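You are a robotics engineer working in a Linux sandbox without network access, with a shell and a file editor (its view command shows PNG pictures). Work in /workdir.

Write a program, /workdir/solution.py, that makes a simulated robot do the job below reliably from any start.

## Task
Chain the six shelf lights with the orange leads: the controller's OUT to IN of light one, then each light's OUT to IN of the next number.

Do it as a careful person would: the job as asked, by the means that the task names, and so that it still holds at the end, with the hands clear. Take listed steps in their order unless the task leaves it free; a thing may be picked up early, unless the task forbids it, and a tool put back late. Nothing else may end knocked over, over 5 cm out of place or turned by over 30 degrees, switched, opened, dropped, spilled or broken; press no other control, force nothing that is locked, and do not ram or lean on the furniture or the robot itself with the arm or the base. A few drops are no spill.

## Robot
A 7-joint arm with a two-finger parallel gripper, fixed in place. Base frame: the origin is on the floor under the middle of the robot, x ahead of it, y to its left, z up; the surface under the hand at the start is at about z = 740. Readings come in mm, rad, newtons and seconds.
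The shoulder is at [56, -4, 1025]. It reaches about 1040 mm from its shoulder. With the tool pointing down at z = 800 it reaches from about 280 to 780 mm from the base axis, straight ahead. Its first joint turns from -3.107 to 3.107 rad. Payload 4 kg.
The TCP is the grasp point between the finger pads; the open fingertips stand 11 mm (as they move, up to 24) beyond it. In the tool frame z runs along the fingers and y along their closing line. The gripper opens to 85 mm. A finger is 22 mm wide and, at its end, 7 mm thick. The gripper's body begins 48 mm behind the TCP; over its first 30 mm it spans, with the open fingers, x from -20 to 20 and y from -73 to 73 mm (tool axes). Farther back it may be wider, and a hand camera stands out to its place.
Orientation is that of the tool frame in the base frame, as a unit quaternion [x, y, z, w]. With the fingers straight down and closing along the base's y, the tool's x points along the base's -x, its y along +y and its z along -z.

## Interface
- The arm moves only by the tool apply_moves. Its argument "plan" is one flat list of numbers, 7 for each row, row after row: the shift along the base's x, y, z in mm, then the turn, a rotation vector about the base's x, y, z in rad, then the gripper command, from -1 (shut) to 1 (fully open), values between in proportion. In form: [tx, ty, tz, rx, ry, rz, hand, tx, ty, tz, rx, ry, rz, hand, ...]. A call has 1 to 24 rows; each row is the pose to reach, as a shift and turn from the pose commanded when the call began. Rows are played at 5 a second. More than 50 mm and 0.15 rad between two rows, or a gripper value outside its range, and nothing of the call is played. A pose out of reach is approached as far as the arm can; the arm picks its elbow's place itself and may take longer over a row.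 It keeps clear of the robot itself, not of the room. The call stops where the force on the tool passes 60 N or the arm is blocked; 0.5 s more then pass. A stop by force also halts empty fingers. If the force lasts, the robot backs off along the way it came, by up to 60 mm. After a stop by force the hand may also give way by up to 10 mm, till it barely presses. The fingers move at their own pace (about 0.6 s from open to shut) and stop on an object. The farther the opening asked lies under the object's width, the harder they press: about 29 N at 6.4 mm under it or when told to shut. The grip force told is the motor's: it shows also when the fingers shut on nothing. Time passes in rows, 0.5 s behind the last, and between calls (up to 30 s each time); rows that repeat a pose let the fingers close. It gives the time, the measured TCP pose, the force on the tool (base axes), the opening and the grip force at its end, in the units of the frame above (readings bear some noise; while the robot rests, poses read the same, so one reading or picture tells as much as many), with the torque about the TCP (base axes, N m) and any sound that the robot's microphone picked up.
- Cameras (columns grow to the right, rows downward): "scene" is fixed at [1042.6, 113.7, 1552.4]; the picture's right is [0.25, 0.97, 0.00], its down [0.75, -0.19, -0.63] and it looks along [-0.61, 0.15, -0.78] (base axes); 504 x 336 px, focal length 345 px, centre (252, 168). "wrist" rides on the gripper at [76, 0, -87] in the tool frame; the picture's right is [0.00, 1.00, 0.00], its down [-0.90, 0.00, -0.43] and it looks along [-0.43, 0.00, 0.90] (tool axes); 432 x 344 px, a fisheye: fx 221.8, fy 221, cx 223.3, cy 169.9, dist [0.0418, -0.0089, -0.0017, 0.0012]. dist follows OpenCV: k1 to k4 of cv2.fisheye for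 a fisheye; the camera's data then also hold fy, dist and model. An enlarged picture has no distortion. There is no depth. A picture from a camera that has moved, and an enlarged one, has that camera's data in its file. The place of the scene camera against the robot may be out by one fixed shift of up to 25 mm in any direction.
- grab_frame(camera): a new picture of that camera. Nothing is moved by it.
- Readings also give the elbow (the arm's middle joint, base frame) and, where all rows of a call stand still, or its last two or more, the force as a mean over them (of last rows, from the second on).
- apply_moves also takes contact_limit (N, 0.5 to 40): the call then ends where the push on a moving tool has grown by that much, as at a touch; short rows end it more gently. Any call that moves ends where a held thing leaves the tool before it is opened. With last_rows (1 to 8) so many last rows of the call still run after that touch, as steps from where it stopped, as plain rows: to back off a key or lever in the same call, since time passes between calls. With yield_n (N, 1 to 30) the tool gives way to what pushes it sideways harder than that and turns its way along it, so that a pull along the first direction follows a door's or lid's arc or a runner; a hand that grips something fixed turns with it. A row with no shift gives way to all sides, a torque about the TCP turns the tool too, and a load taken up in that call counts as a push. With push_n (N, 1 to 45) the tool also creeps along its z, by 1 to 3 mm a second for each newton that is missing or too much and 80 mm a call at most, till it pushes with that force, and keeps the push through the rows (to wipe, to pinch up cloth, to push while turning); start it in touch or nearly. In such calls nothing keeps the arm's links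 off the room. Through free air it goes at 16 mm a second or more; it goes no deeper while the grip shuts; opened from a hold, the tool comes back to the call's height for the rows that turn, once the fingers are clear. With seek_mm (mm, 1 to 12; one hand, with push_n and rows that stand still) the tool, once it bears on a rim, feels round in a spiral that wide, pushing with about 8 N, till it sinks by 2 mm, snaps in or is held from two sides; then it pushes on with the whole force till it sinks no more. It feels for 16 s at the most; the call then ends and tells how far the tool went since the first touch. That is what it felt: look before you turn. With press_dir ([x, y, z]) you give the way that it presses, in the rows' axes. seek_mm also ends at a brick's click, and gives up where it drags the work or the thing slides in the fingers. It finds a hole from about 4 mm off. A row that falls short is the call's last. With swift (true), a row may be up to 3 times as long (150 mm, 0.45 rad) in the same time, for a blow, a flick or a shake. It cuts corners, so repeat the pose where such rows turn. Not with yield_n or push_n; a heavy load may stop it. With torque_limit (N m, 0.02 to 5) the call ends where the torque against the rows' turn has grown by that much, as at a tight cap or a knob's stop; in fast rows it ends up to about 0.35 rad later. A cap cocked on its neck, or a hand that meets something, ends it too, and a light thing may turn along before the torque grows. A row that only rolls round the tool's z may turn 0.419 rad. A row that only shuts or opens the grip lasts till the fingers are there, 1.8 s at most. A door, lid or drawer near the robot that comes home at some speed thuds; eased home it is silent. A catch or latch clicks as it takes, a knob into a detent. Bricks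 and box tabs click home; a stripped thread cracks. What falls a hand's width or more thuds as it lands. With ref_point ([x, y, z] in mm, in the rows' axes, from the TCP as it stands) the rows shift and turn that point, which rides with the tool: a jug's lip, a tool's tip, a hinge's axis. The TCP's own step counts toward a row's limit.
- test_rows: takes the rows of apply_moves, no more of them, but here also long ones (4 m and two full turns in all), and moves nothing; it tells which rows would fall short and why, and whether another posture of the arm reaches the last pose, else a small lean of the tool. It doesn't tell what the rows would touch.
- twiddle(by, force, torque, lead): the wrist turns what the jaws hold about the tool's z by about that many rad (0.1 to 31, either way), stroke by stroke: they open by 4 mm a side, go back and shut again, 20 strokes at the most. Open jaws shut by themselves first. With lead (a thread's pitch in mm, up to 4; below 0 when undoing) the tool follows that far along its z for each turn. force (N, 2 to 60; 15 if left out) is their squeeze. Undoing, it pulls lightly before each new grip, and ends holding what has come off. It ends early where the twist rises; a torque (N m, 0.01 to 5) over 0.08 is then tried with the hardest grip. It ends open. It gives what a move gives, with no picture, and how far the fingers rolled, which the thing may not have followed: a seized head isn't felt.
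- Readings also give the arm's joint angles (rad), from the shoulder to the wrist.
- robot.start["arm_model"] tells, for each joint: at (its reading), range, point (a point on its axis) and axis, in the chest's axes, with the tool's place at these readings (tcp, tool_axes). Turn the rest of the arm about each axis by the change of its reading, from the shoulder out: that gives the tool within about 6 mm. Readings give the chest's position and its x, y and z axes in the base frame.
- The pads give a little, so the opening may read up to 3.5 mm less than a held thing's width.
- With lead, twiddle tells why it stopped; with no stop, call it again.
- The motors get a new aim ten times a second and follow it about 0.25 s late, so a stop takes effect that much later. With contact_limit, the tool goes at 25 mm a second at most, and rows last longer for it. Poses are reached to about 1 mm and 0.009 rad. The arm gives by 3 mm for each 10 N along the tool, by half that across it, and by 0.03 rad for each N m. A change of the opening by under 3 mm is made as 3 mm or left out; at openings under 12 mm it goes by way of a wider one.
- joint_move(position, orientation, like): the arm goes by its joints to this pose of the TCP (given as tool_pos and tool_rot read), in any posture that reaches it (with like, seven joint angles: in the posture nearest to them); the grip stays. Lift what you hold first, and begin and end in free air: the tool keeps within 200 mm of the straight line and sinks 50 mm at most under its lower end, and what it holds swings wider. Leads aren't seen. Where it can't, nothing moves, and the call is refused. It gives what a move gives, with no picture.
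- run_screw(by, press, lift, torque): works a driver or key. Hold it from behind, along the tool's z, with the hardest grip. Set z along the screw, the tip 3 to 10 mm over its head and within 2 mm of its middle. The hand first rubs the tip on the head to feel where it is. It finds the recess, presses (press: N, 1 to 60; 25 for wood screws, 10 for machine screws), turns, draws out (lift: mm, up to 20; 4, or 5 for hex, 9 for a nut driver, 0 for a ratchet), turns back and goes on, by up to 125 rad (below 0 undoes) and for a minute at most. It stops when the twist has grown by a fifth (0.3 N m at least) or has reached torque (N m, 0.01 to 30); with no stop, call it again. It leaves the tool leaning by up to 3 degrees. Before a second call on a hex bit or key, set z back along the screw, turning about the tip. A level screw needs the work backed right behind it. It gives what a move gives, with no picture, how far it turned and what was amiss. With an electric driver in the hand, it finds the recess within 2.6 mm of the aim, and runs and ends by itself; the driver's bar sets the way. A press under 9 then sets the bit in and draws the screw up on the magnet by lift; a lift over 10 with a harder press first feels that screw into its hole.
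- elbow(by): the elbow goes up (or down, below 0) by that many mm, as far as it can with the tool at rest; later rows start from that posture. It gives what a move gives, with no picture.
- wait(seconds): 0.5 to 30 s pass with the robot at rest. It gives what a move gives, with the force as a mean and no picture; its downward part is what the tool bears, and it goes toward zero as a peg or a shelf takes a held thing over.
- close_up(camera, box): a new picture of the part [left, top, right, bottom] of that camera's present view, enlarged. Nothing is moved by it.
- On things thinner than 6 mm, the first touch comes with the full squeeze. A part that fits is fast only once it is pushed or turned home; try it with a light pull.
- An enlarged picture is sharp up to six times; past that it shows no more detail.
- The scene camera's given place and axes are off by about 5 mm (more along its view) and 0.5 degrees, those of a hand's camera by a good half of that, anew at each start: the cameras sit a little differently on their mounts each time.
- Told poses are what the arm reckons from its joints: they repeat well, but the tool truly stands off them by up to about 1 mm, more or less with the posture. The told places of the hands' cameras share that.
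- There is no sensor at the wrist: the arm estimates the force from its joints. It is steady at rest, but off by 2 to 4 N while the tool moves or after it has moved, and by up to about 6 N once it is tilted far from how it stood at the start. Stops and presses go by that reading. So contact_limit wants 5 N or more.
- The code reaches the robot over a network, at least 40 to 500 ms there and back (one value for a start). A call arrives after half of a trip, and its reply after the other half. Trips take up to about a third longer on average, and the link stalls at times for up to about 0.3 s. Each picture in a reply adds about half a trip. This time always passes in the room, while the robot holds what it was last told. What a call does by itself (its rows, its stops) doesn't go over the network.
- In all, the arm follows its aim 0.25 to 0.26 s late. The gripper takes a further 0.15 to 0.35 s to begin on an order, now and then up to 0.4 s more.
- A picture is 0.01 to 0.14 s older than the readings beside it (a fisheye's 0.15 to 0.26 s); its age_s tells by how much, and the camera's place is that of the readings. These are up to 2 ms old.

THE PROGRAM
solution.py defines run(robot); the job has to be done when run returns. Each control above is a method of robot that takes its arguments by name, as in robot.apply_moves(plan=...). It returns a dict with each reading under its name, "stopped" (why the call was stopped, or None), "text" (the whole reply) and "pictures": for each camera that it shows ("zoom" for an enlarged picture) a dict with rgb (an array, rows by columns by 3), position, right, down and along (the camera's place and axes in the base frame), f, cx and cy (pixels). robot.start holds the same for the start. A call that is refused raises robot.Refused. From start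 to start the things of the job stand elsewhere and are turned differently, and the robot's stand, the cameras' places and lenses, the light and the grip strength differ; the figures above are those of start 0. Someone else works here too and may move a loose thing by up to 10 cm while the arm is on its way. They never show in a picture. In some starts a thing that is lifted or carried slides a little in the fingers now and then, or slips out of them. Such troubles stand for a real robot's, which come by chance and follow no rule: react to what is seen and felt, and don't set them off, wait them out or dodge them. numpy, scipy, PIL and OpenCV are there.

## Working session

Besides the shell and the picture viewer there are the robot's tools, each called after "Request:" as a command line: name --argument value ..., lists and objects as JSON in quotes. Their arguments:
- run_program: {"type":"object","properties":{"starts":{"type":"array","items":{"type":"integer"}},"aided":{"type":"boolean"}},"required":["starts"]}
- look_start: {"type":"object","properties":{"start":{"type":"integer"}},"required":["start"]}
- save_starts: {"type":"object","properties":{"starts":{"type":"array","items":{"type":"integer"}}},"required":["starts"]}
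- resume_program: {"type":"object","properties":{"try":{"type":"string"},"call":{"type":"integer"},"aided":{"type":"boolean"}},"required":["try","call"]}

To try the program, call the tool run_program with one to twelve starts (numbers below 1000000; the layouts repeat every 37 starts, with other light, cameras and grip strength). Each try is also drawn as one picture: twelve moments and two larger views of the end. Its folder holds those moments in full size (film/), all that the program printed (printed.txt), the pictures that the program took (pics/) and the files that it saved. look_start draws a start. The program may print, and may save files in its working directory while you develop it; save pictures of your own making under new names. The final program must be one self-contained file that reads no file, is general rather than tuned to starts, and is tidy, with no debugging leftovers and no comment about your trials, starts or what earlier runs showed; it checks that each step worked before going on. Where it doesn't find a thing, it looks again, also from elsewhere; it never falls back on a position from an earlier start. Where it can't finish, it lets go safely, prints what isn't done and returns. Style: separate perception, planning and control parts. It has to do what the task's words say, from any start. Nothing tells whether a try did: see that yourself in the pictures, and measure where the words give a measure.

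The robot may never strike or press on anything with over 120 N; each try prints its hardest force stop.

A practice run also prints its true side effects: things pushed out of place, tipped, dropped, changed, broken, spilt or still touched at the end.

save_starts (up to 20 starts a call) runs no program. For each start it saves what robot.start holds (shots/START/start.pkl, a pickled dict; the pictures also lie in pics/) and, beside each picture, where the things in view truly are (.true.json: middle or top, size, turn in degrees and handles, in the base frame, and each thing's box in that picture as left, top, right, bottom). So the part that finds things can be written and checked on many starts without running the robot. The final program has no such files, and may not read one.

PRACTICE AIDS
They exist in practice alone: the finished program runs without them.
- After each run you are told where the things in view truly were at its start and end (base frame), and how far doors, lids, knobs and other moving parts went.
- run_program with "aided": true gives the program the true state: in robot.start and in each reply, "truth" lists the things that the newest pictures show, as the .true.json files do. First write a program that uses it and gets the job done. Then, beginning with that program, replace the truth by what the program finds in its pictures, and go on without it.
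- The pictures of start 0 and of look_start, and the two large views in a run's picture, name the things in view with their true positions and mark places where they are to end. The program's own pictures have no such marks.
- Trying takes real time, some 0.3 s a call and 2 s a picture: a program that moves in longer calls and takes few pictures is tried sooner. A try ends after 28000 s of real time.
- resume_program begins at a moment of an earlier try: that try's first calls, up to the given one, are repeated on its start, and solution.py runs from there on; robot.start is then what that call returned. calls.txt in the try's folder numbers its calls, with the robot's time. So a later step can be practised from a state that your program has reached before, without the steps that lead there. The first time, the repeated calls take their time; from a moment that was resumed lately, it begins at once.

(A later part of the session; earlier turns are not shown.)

View /workdir/v/m.png

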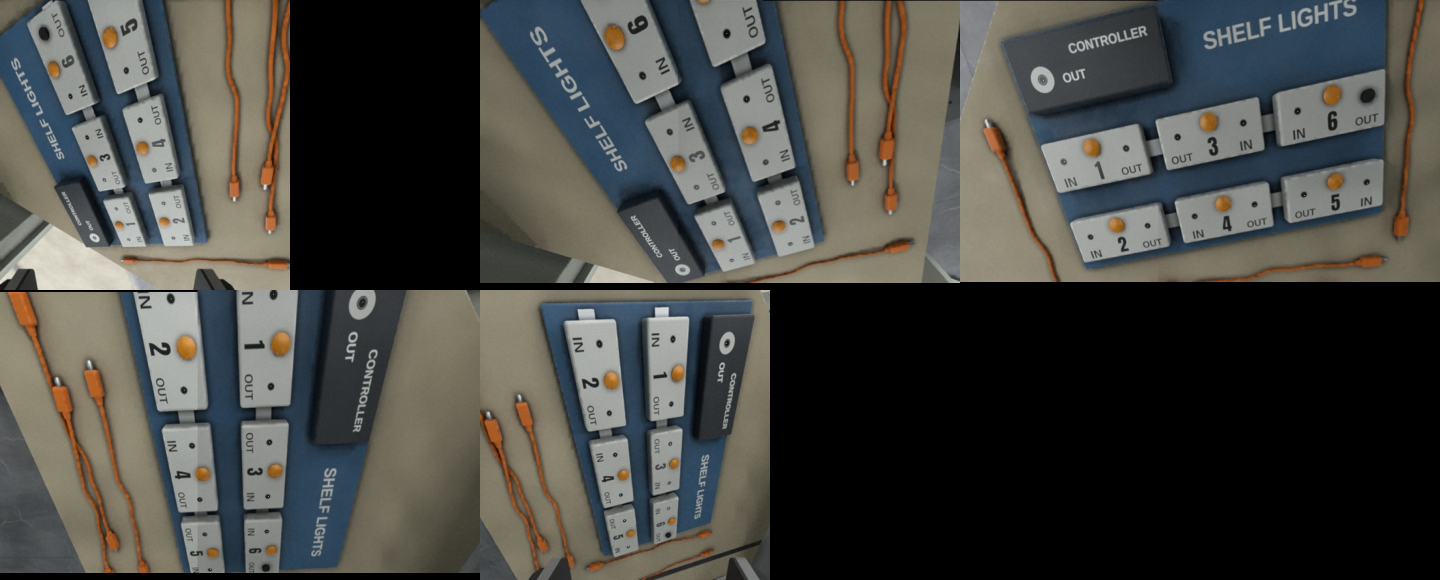

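```bash
cd /workdir && wc -l src/*.py && cat src/10_base.py
```

```text
  244 src/10_base.py
   80 src/20_view.py
  312 src/30_board.py
  316 src/40_leads.py
   53 src/50_reach.py
  291 src/55_plan.py
  152 src/60_arm.py
  195 src/70_job.py
 1643 total
"""Chain six shelf lights with the orange leads.

Perception reads the board and rebuilds plugs and cords in space from several
hand-camera views.  Planning chooses leads, grips and the lean of the hand.
Control moves the arm, seats the plugs and checks every step.

A plug is held slantwise, its pin toward the camera side of the hand, so that
it can be taken from the table and pushed down into a socket with one grip.
Lengths are in mm, angles in rad, places in the base frame.
"""
import itertools
from dataclasses import dataclass
from functools import lru_cache

import cv2
import numpy as np
from scipy import ndimage
from scipy.optimize import least_squares, linear_sum_assignment
from scipy.sparse.csgraph import connected_components
from scipy.spatial import cKDTree
from scipy.spatial.transform import Rotation

DEG = np.pi / 180
UP = np.array([0.0, 0.0, 1.0])

# The robot.
SURFACE_GUESS = 740.0
SHOULDER = np.array([60.0, 0.0, 1025.0])
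UPPER_ARM, FOREARM, WRIST_TO_TCP = 421.0, 314.0, 310.0
WRIST_BEND_LIMIT = 2.0
FULL_GAP = 85.0
FINGERTIP, FINGER_HALF_WIDTH = 24.0, 11.0
CAMERA_AT = np.array([76.0, 0.0, -87.0])
CAMERA_PITCH = np.arcsin(0.43)

# A plug, along its axis from its middle, and its cord.
PIN_TIP, BODY_FRONT, BODY_REAR, TAIL_END = 22.0, 13.0, -13.0, -21.0
BODY_HALF, BODY_ROUNDING, PIN_RADIUS = 6.0, 1.8, 2.6
CORD_RADIUS, CORD_LENGTH = 2.0, 249.0
PIN_LENGTH = PIN_TIP - BODY_FRONT

# The board.
TOP_HEIGHT, PLATE_HEIGHT = 36.5, 12.0
LENS_DIAMETER, SOCKET_SPACING = 18.0, 72.0


class StepFailed(Exception):
    """A step did not have the result that it was meant to have."""


# --------------------------------------------------------------------------
# Geometry
# --------------------------------------------------------------------------

def norm(v):
    return np.linalg.norm(v, axis=-1)


def unit(v):
    v = np.asarray(v, float)
    return v / np.maximum(norm(v), 1e-9)[..., None]


def level(v):
    return np.asarray(v, float) * [1, 1, 0]


def heading(angle):
    return np.array([np.cos(angle), np.sin(angle), 0.0])


def bearing(v):
    return float(np.arctan2(v[1], v[0]))


def outward(point):
    """The bearing of a point as seen from the shoulder."""
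    return bearing(point - SHOULDER)


def wrap(angle, around=0.0):
    return around + (angle - around + np.pi) % (2 * np.pi) - np.pi


def turn(rotvec):
    return Rotation.from_rotvec(rotvec).as_matrix()


def box_distance(offset, half):
    """Signed distance of points from a box, given their offset from its middle."""
    q = np.abs(offset) - half
    return norm(np.maximum(q, 0)) + np.minimum(q.max(axis=-1), 0)


def first_hit(eye, rays, boxes):
    """How far rays go before they meet one of the boxes, each given by two corners."""
    inverse = 1 / np.moveaxis(rays + 1e-9, -1, 0).astype(np.float32, order="C")
    distance = np.full(rays.shape[:-1], np.inf, np.float32)
    for corners in (boxes - eye).astype(np.float32):
        first, second = corners.reshape(2, 3, *[1] * distance.ndim) * inverse
        enter, leave = np.minimum(first, second).max(axis=0), np.maximum(first, second).min(axis=0)
        distance = np.where((0 < enter) & (enter < leave), np.minimum(distance, enter), distance)
    return distance


def nearest_distance(points, cloud):
    if len(cloud) == 0:
        return np.full(np.shape(points)[:-1], np.inf)
    return cKDTree(cloud).query(points)[0]


class Pose:
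    """A TCP pose.  Azimuth is the bearing of the hand's camera side, counted
    on without wrapping; tilt swings the fingers toward it; roll, sideways."""

    DOWN = np.diag([1.0, -1.0, -1.0])

    def __init__(self, position, azimuth, tilt=0.0, roll=0.0):
        self.position = np.array(position, float)
        self.angles = np.array([azimuth, tilt, roll], float)
        self.azimuth, self.tilt, self.roll = self.angles
        self.axes = Rotation.from_euler("ZXY", [azimuth, roll, -tilt]).as_matrix() @ self.DOWN

    @classmethod
    def from_axes(cls, position, axes, azimuth_near):
        azimuth, roll, pitch = Rotation.from_matrix(axes @ cls.DOWN).as_euler("ZXY")
        return cls(position, wrap(azimuth, azimuth_near), -pitch, roll)

    @classmethod
    def placing(cls, tool_point, at, *angles):
        """The pose that brings a point of the tool frame to a given place."""
        return cls(at - cls(at, *angles).axes @ tool_point, *angles)

    def shifted(self, by):
        return Pose(self.position + by, *self.angles)

    def at_height(self, z):
        return self.shifted(UP * (z - self.position[2]))

    def toward(self, other, share):
        return Pose(self.position + share * (other.position - self.position),
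                    *(self.angles + share * (other.angles - self.angles)))

    def to_base(self, points):
        return self.position + points @ self.axes.T

    def to_tool(self, points):
        return (points - self.position) @ self.axes


def densify(poses, step, swing):
    """The poses after the first, filled in so that no step is longer than asked."""
    dense = []
    for a, b in zip(poses, poses[1:]):
        change = np.abs(b.angles - a.angles)
        angle = np.hypot(change[0] + 0.5 * change[1] * (abs(a.roll) + abs(b.roll)), norm(change[1:]))
        count = int(max(norm(b.position - a.position) / step, angle / swing)) + 1
        dense += [a.toward(b, (i + 1) / count) for i in range(count)]
    return dense


@dataclass(eq=False)
class Plug:
    """A plug's middle and axes; the third axis runs toward the pin."""
    centre: np.ndarray
    axes: np.ndarray
    misfit: float = 0.0

    @classmethod
    def along(cls, centre, direction, roll=0.0):
        direction = unit(direction)
        side = np.cross(UP, direction)
        side = turn(direction * roll) @ unit(side if norm(side) > 1e-3 else [0, 1, 0])
        return cls(np.array(centre, float), np.column_stack([np.cross(side, direction), side, direction]))

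    @property
    def direction(self):
        return self.axes[:, 2]

    def point(self, s):
        return self.centre + np.multiply.outer(s, self.direction)

    def in_tool(self, pose):
        return Plug(pose.to_tool(self.centre), pose.axes.T @ self.axes, self.misfit)

    def in_base(self, pose):
        return Plug(pose.to_base(self.centre), pose.axes @ self.axes, self.misfit)


def seated_plug(socket, roll=0.0):
    return Plug.along(socket + UP * (BODY_FRONT - 0.5), -UP, roll)


def body_points(plugs):
    return np.reshape([plug.point(np.linspace(BODY_REAR + 3, BODY_FRONT - 3, 5)) for plug in plugs], (-1, 3))


@dataclass(eq=False)
class Lead:
    """Two plugs and the line of the cord from the first to the second."""
    plugs: tuple
    cord: np.ndarray
    doubt: float = 0.0

    def reversed(self):
        return Lead(self.plugs[::-1], self.cord[::-1], self.doubt)

    @property
    def points(self):
        return np.vstack([body_points(self.plugs), self.cord])


class HandShape:
    """The hand as boxes in the tool frame, each given by two corners."""

    FINGER = np.array([[[-11, 0, -14], [11, 8, FINGERTIP]], [[-13, 0, -30], [13, 20, -11]],
                       [[-13, 10, -48], [13, 33, -18]], [[-19, 4, -70], [19, 18, -28]]], float)
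    BODY = np.array([[[-13, 25, -100], [13, 65, -48]], [[-13, -65, -100], [13, -25, -48]],
                     [[-20, -40, -80], [20, 40, -63]], [[-40, -40, -330], [40, 40, -78]],
                     [[-58, -20, -120], [-36, 20, -78]], [[60, -17, -120], [98, 17, -82]],
                     [[40, -17, -135], [85, 17, -105]], [[38, -46, -175], [74, 46, -141]]], float)

    @classmethod
    def fingers(cls, gap):
        one = cls.FINGER + [0, gap / 2, 0]
        return np.concatenate([one, np.sort(one * [1, -1, 1], axis=1)])

    @classmethod
    def boxes(cls, gap):
        return np.concatenate([cls.fingers(gap), cls.BODY])

    @classmethod
    @lru_cache(None)
    def skin(cls, gap):
        """Points along the edges of the boxes."""
        points = []
        for low, high in cls.boxes(gap):
            spacing = 11 if high[2] > -20 else 25
            ticks = [np.linspace(a, b, int((b - a) / spacing) + 2) for a, b in zip(low, high)]
            grid = np.array(list(itertools.product(*ticks)))
            points.append(grid[((grid == low) | (grid == high)).sum(axis=1) >= 2])
        return np.concatenate(points)
```

```bash
cd /workdir && cat src/20_view.py && cat src/30_board.py
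```

```text
# --------------------------------------------------------------------------
# Perception: pictures
# --------------------------------------------------------------------------

class View:
    """A picture without distortion, with its camera.  `mount` is the camera's
    true shift and turn against what the robot tells, in the camera's axes.
    `hand` is the pose and the gap of the hand, where it shows in the picture."""

    def __init__(self, picture, mount=(0,) * 6, white=(1, 1, 1), hand=None):
        self.picture, self.hand = picture, hand
        told = np.column_stack([picture["right"], picture["down"], picture["along"]])
        self.position = picture["position"] + told @ mount[:3]
        self.axes = told @ turn(mount[3:])
        self.focal = picture["f"]
        self.centre = np.array([picture["cx"], picture["cy"]]) - 0.5
        self.rgb = picture["rgb"].astype(np.float32) / np.float32(white)

    def project(self, points):
        """Pixels of points, and the size of a pixel at each of them."""
        local = (points - self.position) @ self.axes
        depth = np.maximum(local[..., 2:], 1.0)
        return self.centre + self.focal * local[..., :2] / depth, depth[..., 0] / self.focal

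    def rays(self, pixels):
        xy = (np.asarray(pixels, float) - self.centre) / self.focal
        return unit(xy @ self.axes[:, :2].T + self.axes[:, 2])

    def on_level(self, pixels, z):
        rays = self.rays(pixels)
        return self.position + rays * (z - self.position[2]) / rays[..., 2:]

    def colours(self, grid):
        """The picture as seen at a grid of points; black outside of it."""
        pixels = self.project(grid)[0].astype(np.float32)
        return cv2.remap(self.rgb, pixels[..., 0], pixels[..., 1], cv2.INTER_LINEAR)


def plan_grid(middle, right, half_width, half_height, pitch):
    """Points of a level rectangle, in the order of a picture taken from above."""
    xs = np.arange(-half_width, half_width + pitch / 2, pitch)
    ys = np.arange(half_height, -half_height - pitch / 2, -pitch)
    return middle + xs[None, :, None] * right + ys[:, None, None] * np.cross(UP, right)


def grid_point(grid, x, y):
    return grid[0, 0] + x * (grid[0, 1] - grid[0, 0]) + y * (grid[1, 0] - grid[0, 0])


def disc(diameter):
    size = int(diameter) | 1
    return cv2.getStructuringElement(cv2.MORPH_ELLIPSE, (size, size))


def fisheye_pixels(camera, slopes):
    """Pixels of the plain hand-camera picture for rays given as (x/z, y/z)."""
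    radius = np.maximum(norm(slopes), 1e-9)[..., None]
    angle = np.arctan(radius)
    bent = angle * (1 + sum(k * angle ** (2 * i + 2) for i, k in enumerate(camera["dist"])))
    return slopes * bent / radius * [camera["f"], camera["fy"]] + [camera["cx"], camera["cy"]]


def stitch(pictures):
    """Join enlarged pictures that were taken from one place into one."""
    if len(pictures) == 1:
        return pictures[0]
    focal = max(p["f"] for p in pictures)
    low = np.min([-np.array([p["cx"], p["cy"]]) / p["f"] for p in pictures], axis=0)
    high = np.max([(p["rgb"].shape[1::-1] - np.array([p["cx"], p["cy"]])) / p["f"] for p in pictures], axis=0)
    width, height = ((high - low) * focal).astype(int)
    cx, cy = -low * focal
    rgb = np.zeros((height, width, 3), np.uint8)
    for p in pictures:
        k = focal / p["f"]
        matrix = np.array([[k, 0, cx - 0.5 - k * (p["cx"] - 0.5)], [0, k, cy - 0.5 - k * (p["cy"] - 0.5)]])
        cv2.warpAffine(np.ascontiguousarray(p["rgb"], np.uint8), matrix, (int(width), int(height)),
                       dst=rgb, borderMode=cv2.BORDER_TRANSPARENT)
    return {**pictures[0], "rgb": rgb, "f": focal, "cx": cx, "cy": cy}


# --------------------------------------------------------------------------
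# Perception: the board
# --------------------------------------------------------------------------

def warmth(rgb):
    return (rgb[..., 0] - rgb[..., 2]) / (rgb[..., 0] + rgb[..., 2] + 20)


def redness(rgb):
    return (rgb[..., 0] - rgb[..., 1]) / (rgb[..., 0] + rgb[..., 1] + 20)


def rough_board_place(view):
    """Where orange and blue crowd together in the scene picture, or None."""
    grid = plan_grid(UP * (SURFACE_GUESS + TOP_HEIGHT / 2), heading(0), 1100, 1100, 2.5)
    rgb = view.colours(grid)

    def density(mask, reach):
        return ndimage.gaussian_filter(cv2.resize(mask.astype(np.float32), (110, 110), interpolation=cv2.INTER_AREA), reach / 20)

    orange = (redness(rgb) > 0.15) & (warmth(rgb) > 0.33)
    blue = (warmth(rgb) < -0.12) & (rgb[..., 2] > 1.15 * rgb[..., 1])
    score = density(orange, 130) * np.sqrt(density(blue, 110))
    if score.max() < 1e-4:
        return None
    row, column = np.unravel_index(score.argmax(), score.shape)
    return grid[8 * row + 4, 8 * column + 4] + UP * TOP_HEIGHT / 2


def round_blobs(mask, smallest, largest):
    """Column, row and diameter of the round blobs in a mask."""
    count, labels, stats, _ = cv2.connectedComponentsWithStats(mask.astype(np.uint8), connectivity=4)
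    for label in range(1, count):
        x, y, width, height, area = stats[label]
        diameter = 2 * np.sqrt(area / np.pi)
        if smallest <= diameter <= largest and max(width, height) < 1.5 * diameter:
            rows, columns = np.nonzero(labels[y:y + height, x:x + width] == label)
            spreads = np.linalg.eigvalsh(np.cov(columns, rows))
            if spreads[1] < 1.7 * spreads[0] and spreads.sum() < 1.12 * diameter ** 2 / 8:
                yield x + columns.mean(), y + rows.mean(), diameter


def ring_colour(view, middle, radius):
    return np.median(view.colours(ring(middle, radius, 24)[None])[0], axis=0)


def find_lenses(view, middle, half=420):
    """The amber lenses of the lights: warm discs on pale housings."""
    grid = plan_grid(middle, heading(0), half, half, 1.0)
    warm = cv2.GaussianBlur(warmth(view.colours(grid)), (0, 0), 1.0)
    lenses = []
    for threshold in (0.35, 0.25, 0.45, 0.15):
        for x, y, _ in round_blobs(ndimage.binary_fill_holes(warm > threshold), 0.78 * LENS_DIAMETER, 1.3 * LENS_DIAMETER):
            point = grid_point(grid, x, y)
            around = ring_colour(view, point, 0.8 * LENS_DIAMETER)
            pale = abs(warmth(around)) < 0.15 and around[2] > 1.4 * ring_colour(view, point, 5)[2]
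            if pale and nearest_distance(point, lenses) > LENS_DIAMETER:
                lenses.append(point)
    return lenses


def find_holes(view, middle, half=290, pitch=0.5):
    """Pixels of the sockets: small dark discs on a pale ground."""
    grid = plan_grid(middle, heading(0), half, half, pitch)
    grey = cv2.GaussianBlur(view.colours(grid).min(axis=2), (0, 0), 0.4 / pitch)
    ground = cv2.morphologyEx(grey, cv2.MORPH_CLOSE, disc(13 / pitch))
    depth = ground - grey
    deepest = cv2.dilate(depth, disc(7 / pitch))
    mask = (depth > 0.45 * deepest) & (deepest > 0.14 * ground) & (ground > 0.45 * np.percentile(ground, 99.5))
    holes = [grid_point(grid, x, y) for x, y, _ in round_blobs(filled_spots(mask, pitch), 6 / pitch, 11.8 / pitch)]
    holes = [h for h in holes if abs(warmth(ring_colour(view, h, 2))) < 0.25
             and ring_colour(view, h, 1.5).sum() < 0.88 * ring_colour(view, h, 8).sum()]
    return view.project(np.reshape(holes, (-1, 3)))[0]


def filled_spots(mask, pitch):
    """Close the bright line that a socket's metal rim draws inside of its dark spot."""
    return cv2.morphologyEx(mask.astype(np.uint8), cv2.MORPH_CLOSE, disc(2.5 / pitch))


def clusters(points, reach):
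    """Index lists of points that lie together."""
    groups = []
    for i, point in enumerate(points):
        group = next((g for g in groups if norm(points[g].mean(axis=0) - point) < reach), None)
        if group is None:
            groups.append([i])
        else:
            group.append(i)
    return groups


def calibrate(pictures, middle):
    """Fit the hand camera's mount and the sockets' places to several views of the board."""
    views = [View(p) for p in pictures]
    sightings = [(k, pixel) for k, view in enumerate(views) for pixel in find_holes(view, middle)]
    places = np.array([views[k].on_level(pixel, middle[2]) for k, pixel in sightings])
    groups = [g for g in clusters(places, 13) if len(g) >= 2]
    if len(groups) < 8:
        raise StepFailed("too few sockets are in view")
    seen = [(n, *sightings[i]) for n, group in enumerate(groups) for i in group]
    hole = np.array([n for n, _, _ in seen])
    eyes, axes = np.array([views[k].position for _, k, _ in seen]), np.array([views[k].axes for _, k, _ in seen])
    local_rays = np.array([views[k].rays(pixel) @ views[k].axes for _, k, pixel in seen])

    def holes_of(x):
        return np.column_stack([x[7:].reshape(-1, 2), np.full(len(groups), x[6])])

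    def misses(x):
        return np.cross(holes_of(x)[hole] - eyes - axes @ x[:3], np.einsum("nij,nj->ni", axes @ turn(x[3:6]), local_rays))

    guess = np.r_[np.zeros(6), middle[2], np.ravel([places[g].mean(axis=0)[:2] for g in groups])]
    trusted = np.ones(len(seen), bool)
    for _ in range(2):
        guess = least_squares(lambda x: np.r_[misses(x)[trusted].ravel(), x[:3] * 0.15, x[3:6] * 90], guess,
                              loss="soft_l1", f_scale=0.5, x_scale="jac").x
        trusted = norm(misses(guess)) < 1.3
    support = np.bincount(hole[trusted], minlength=len(groups))
    return guess[:6], holes_of(guess)[support >= 2]


def ink(views, middle, right, half_width, half_height):
    """The print on a level patch, from 0 (ground) to 1, averaged over the views that show it."""
    grid = plan_grid(middle, right, half_width, half_height, 0.5)
    patches = []
    for view in views:
        grey = view.colours(grid).mean(axis=2)
        darkest, ground = np.percentile(grey, [3, 70])
        if grey.min() > 3 and darkest < 0.9 * ground:
            patches.append((view.project(middle)[1], np.clip((ground - grey) / (ground - darkest), 0, 1)))
    if not patches:
        raise StepFailed("a label cannot be read")
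    return np.mean([patch for _, patch in sorted(patches, key=lambda p: p[0])[:3]], axis=0)


def glyph(patch):
    """A patch's biggest mark, cut out at the size of the digit patterns."""
    labels, count = ndimage.label(patch > 0.45)
    rows, columns = ndimage.find_objects(labels)[np.bincount(labels.ravel())[1:].argmax()]
    height = rows.stop - rows.start
    middle = ((columns.start + columns.stop - 1) / 2, (rows.start + rows.stop - 1) / 2)
    cut = cv2.getRectSubPix(patch.astype(np.float32), (round(height * 7 / 11), height), middle)
    return cv2.resize(cut, (7, 11), interpolation=cv2.INTER_AREA)


DIGIT_ROWS = [
    "0015820 0378730 0378730 0047760 1688861 0278730",
    "0179930 1898981 1798981 0069970 1898861 0798981",
    "0279930 2982893 1872793 0188970 1872110 1981682",
    "0018930 3971793 0112792 0385970 1886630 2981120",
    "0008930 0222982 0007971 0583970 1898971 2985630",
    "0008930 0005960 0006971 0762970 1542792 2998981",
    "0008930 0039710 0111892 2852970 0110793 2982893",
    "0008930 0288200 2861793 3965982 2751793 2981793",
    "0008930 0795110 2972792 4999994 3972782 2982892",
    "0008930 2999882 1798971 1224981 2898971 0798981",
    "0006820 2788872 0378730 0002760 0378730 0278730",
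]
DIGITS = np.array([[[int(c) for c in word] for word in row.split()] for row in DIGIT_ROWS]).transpose(1, 0, 2)


class Board:
    """The lights and the controller.  `inputs` and `outputs` hold the sockets
    by the light's number; the controller's is output 0."""

    def __init__(self, lenses, right, inputs, outputs):
        self.lenses, self.inputs, self.outputs = np.array(lenses), inputs, outputs
        self.middle = self.lenses.mean(axis=0)
        self.axes = np.column_stack([right, np.cross(UP, right), UP])
        self.top = self.middle[2]
        self.table = self.top - TOP_HEIGHT
        housings = [self.local(lens) + [[-56, -40, -TOP_HEIGHT], [56, 14, 0]] for lens in lenses]
        housings.append(self.local(outputs[0]) + [[-26, -28, -TOP_HEIGHT], [128, 38, 0]])
        corners = np.concatenate(housings)
        plate = np.array([corners.min(axis=0) - [12, 17, 0], corners.max(axis=0) + [15, 9, PLATE_HEIGHT - TOP_HEIGHT]])
        self.boxes = np.array([plate, *housings])

    def local(self, points):
        return (points - self.middle) @ self.axes

    def clearance(self, points):
        """Distance of points from the board and the table."""
        local = self.local(points)
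        distance = points[..., 2] - self.table
        for low, high in self.boxes:
            distance = np.minimum(distance, box_distance(local - (low + high) / 2, (high - low) / 2))
        return distance

    def sight(self, eye, rays):
        """How far rays go before they meet the board."""
        return first_hit(self.local(eye), rays @ self.axes, self.boxes)

    def distance_beside(self, points):
        """How far points lie outside of the board's outline."""
        low, high = self.boxes[0, :, :2]
        return box_distance(self.local(points)[..., :2] - (low + high) / 2, (high - low) / 2)

    def corners(self, margin):
        """The corners of the board's outline, widened by a margin, on the table."""
        (left, near), (right, far) = self.boxes[0, :, :2] + [[-margin], [margin]]
        return self.middle + np.array([[left, near, -TOP_HEIGHT], [right, near, -TOP_HEIGHT],
                                       [right, far, -TOP_HEIGHT], [left, far, -TOP_HEIGHT]]) @ self.axes.T

    @property
    def sockets(self):
        return np.concatenate(self.links)

    @property
    def links(self):
        """The pairs of sockets that are to be joined, in their order."""
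        return [(self.outputs[n - 1], self.inputs[n]) for n in sorted(self.inputs)]


def read_board(views, holes):
    """Tell the sockets apart by the numbers and words that are printed beside them."""
    seen = np.array([lens for view in views for lens in find_lenses(view, holes.mean(axis=0) + 2 * UP, 300)])
    lenses = [np.median(seen[group], axis=0) - 2 * UP for group in clusters(seen, 12)]
    beside = [np.flatnonzero(np.abs(norm(holes - lens) - SOCKET_SPACING / 2 - 1) < 5) for lens in lenses]
    lights = [(lens, holes[near]) for lens, near in zip(lenses, beside) if len(near)]
    whole = [(lens, pair) for lens, pair in lights if len(pair) == 2]
    if len(lights) != len(DIGITS) or not whole:
        raise StepFailed("not all six lights are in view")
    roughly = np.cross(sum(lens - pair.mean(axis=0) for lens, pair in whole), UP)
    right = unit(sum((a - b) * np.sign((a - b) @ roughly) for _, (a, b) in whole))
    away = np.cross(UP, right)

    marks = [glyph(ink(views, lens - 25 * away, right, 12, 13)).ravel() for lens, _ in lights]
    likeness = np.corrcoef(marks, DIGITS.reshape(len(DIGITS), -1))[:len(marks), len(marks):]
    order, digits = linear_sum_assignment(-likeness)
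    if likeness[order, digits].min() < 0.6:
        raise StepFailed("a light's number cannot be read")

    def word_width(place):
        return np.ptp(np.flatnonzero(ink(views, place - 31 * away, right, 16, 6).max(axis=0) > 0.55))

    inputs, outputs = {}, {}
    for (lens, sockets), digit in zip(lights, digits):
        out_side = max((-right, right), key=lambda side: word_width(lens + side * SOCKET_SPACING / 2))
        for socket in sockets:
            (outputs if (socket - lens) @ out_side > 0 else inputs)[digit + 1] = socket

    def darkness_around(hole):
        shades = [[ring_colour(view, hole, radius).sum() for radius in (8, 17)] for view in views]
        return np.median([1 - outer / inner for inner, outer in shades if min(inner, outer) > 0] or [0])

    apart = [hole for hole in holes if nearest_distance(hole, [lens for lens, _ in lights]) > 50]
    if apart and darkness_around(max(apart, key=darkness_around)) > 0.35:
        outputs[0] = max(apart, key=darkness_around)
    if not all(n + 1 in inputs and n in outputs for n in range(len(DIGITS))):
        raise StepFailed("not all sockets are in view")
    return Board([lens for lens, _ in lights], right, inputs, outputs)


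def white_of(views, board):
    """The camera's colour cast, taken from the lights' pale housings."""
    shades = np.array([ring_colour(view, socket, 9) for view in views for socket in board.inputs.values()])
    shades = shades[shades.min(axis=1) > 20]
    return np.median(shades / shades.mean(axis=1, keepdims=True), axis=0)


def fit_scene_mount(picture, board):
    """The scene camera's true shift and turn, from where it sees the lenses and the sockets."""
    def fit(mount, pixels, known, reach):
        distances, nearest = cKDTree(known).query(View(picture, mount).on_level(pixels, known[0, 2]))
        points, pixels = known[nearest[distances < reach]], pixels[distances < reach]
        if len(points) < 3:
            return mount
        camera = {**picture, "rgb": picture["rgb"][:1, :1]}
        return least_squares(lambda x: np.r_[(View(camera, x).project(points)[0] - pixels).ravel(), x[:3] / 40, x[3:] * 45],
                             mount, loss="soft_l1", x_scale="jac").x

    told = View(picture)
    lenses = told.project(np.reshape(find_lenses(told, board.middle + 2 * UP, 300), (-1, 3)))[0]
    mount = fit(np.zeros(6), lenses, board.lenses + 2 * UP, 45)
    return fit(mount, find_holes(View(picture, mount), board.middle), board.sockets, 4)


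class Table:
    """Where there is bare table round the board, told by its colour."""

    PITCH = 5.0

    def __init__(self, views, board, lying):
        """`lying` are points of things that are known to lie on the table."""
        self.board = board
        grid = plan_grid(board.middle - UP * TOP_HEIGHT, board.axes[:, 0], 700, 700, self.PITCH)
        self.corner = grid[0, 0]
        certain = np.zeros(grid.shape[:2], np.uint8)
        hull = cv2.convexHull(np.rint(self.cells(np.vstack([lying, board.corners(0)]))).astype(np.int32))
        cv2.fillConvexPoly(certain, hull, 1)
        sample = (certain > 0) & (board.distance_beside(grid) > 25)
        votes = np.zeros(certain.shape)
        for view in views:
            rgb = view.colours(grid)
            seen = rgb.min(axis=2) > 0
            if np.sum(seen & sample) > 200:
                tint = np.dstack([cv2.medianBlur(warmth(rgb), 5), 1.5 * cv2.medianBlur(redness(rgb), 5)])
                alike = norm(tint - np.median(tint[seen & sample], axis=0)) < 0.04
                votes += np.where(alike | ndimage.binary_dilation(redness(rgb) > 0.1, iterations=2), 1, -1) * seen
        near = ndimage.distance_transform_edt(certain == 0) * self.PITCH < 130
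        bare = ndimage.binary_fill_holes(ndimage.binary_dilation(certain, iterations=2) | (near & (votes > 0)))
        labels = ndimage.label(ndimage.binary_opening(bare, iterations=3))[0]
        self.depth = ndimage.distance_transform_edt(labels == labels[certain > 0].max()) * self.PITCH

    def cells(self, points):
        return ((points - self.corner) @ self.board.axes)[..., :2] * [1, -1] / self.PITCH

    def margin(self, points):
        """How far points lie inside of the table's known part."""
        return ndimage.map_coordinates(self.depth, np.atleast_2d(self.cells(points)).T[::-1], order=1)
```

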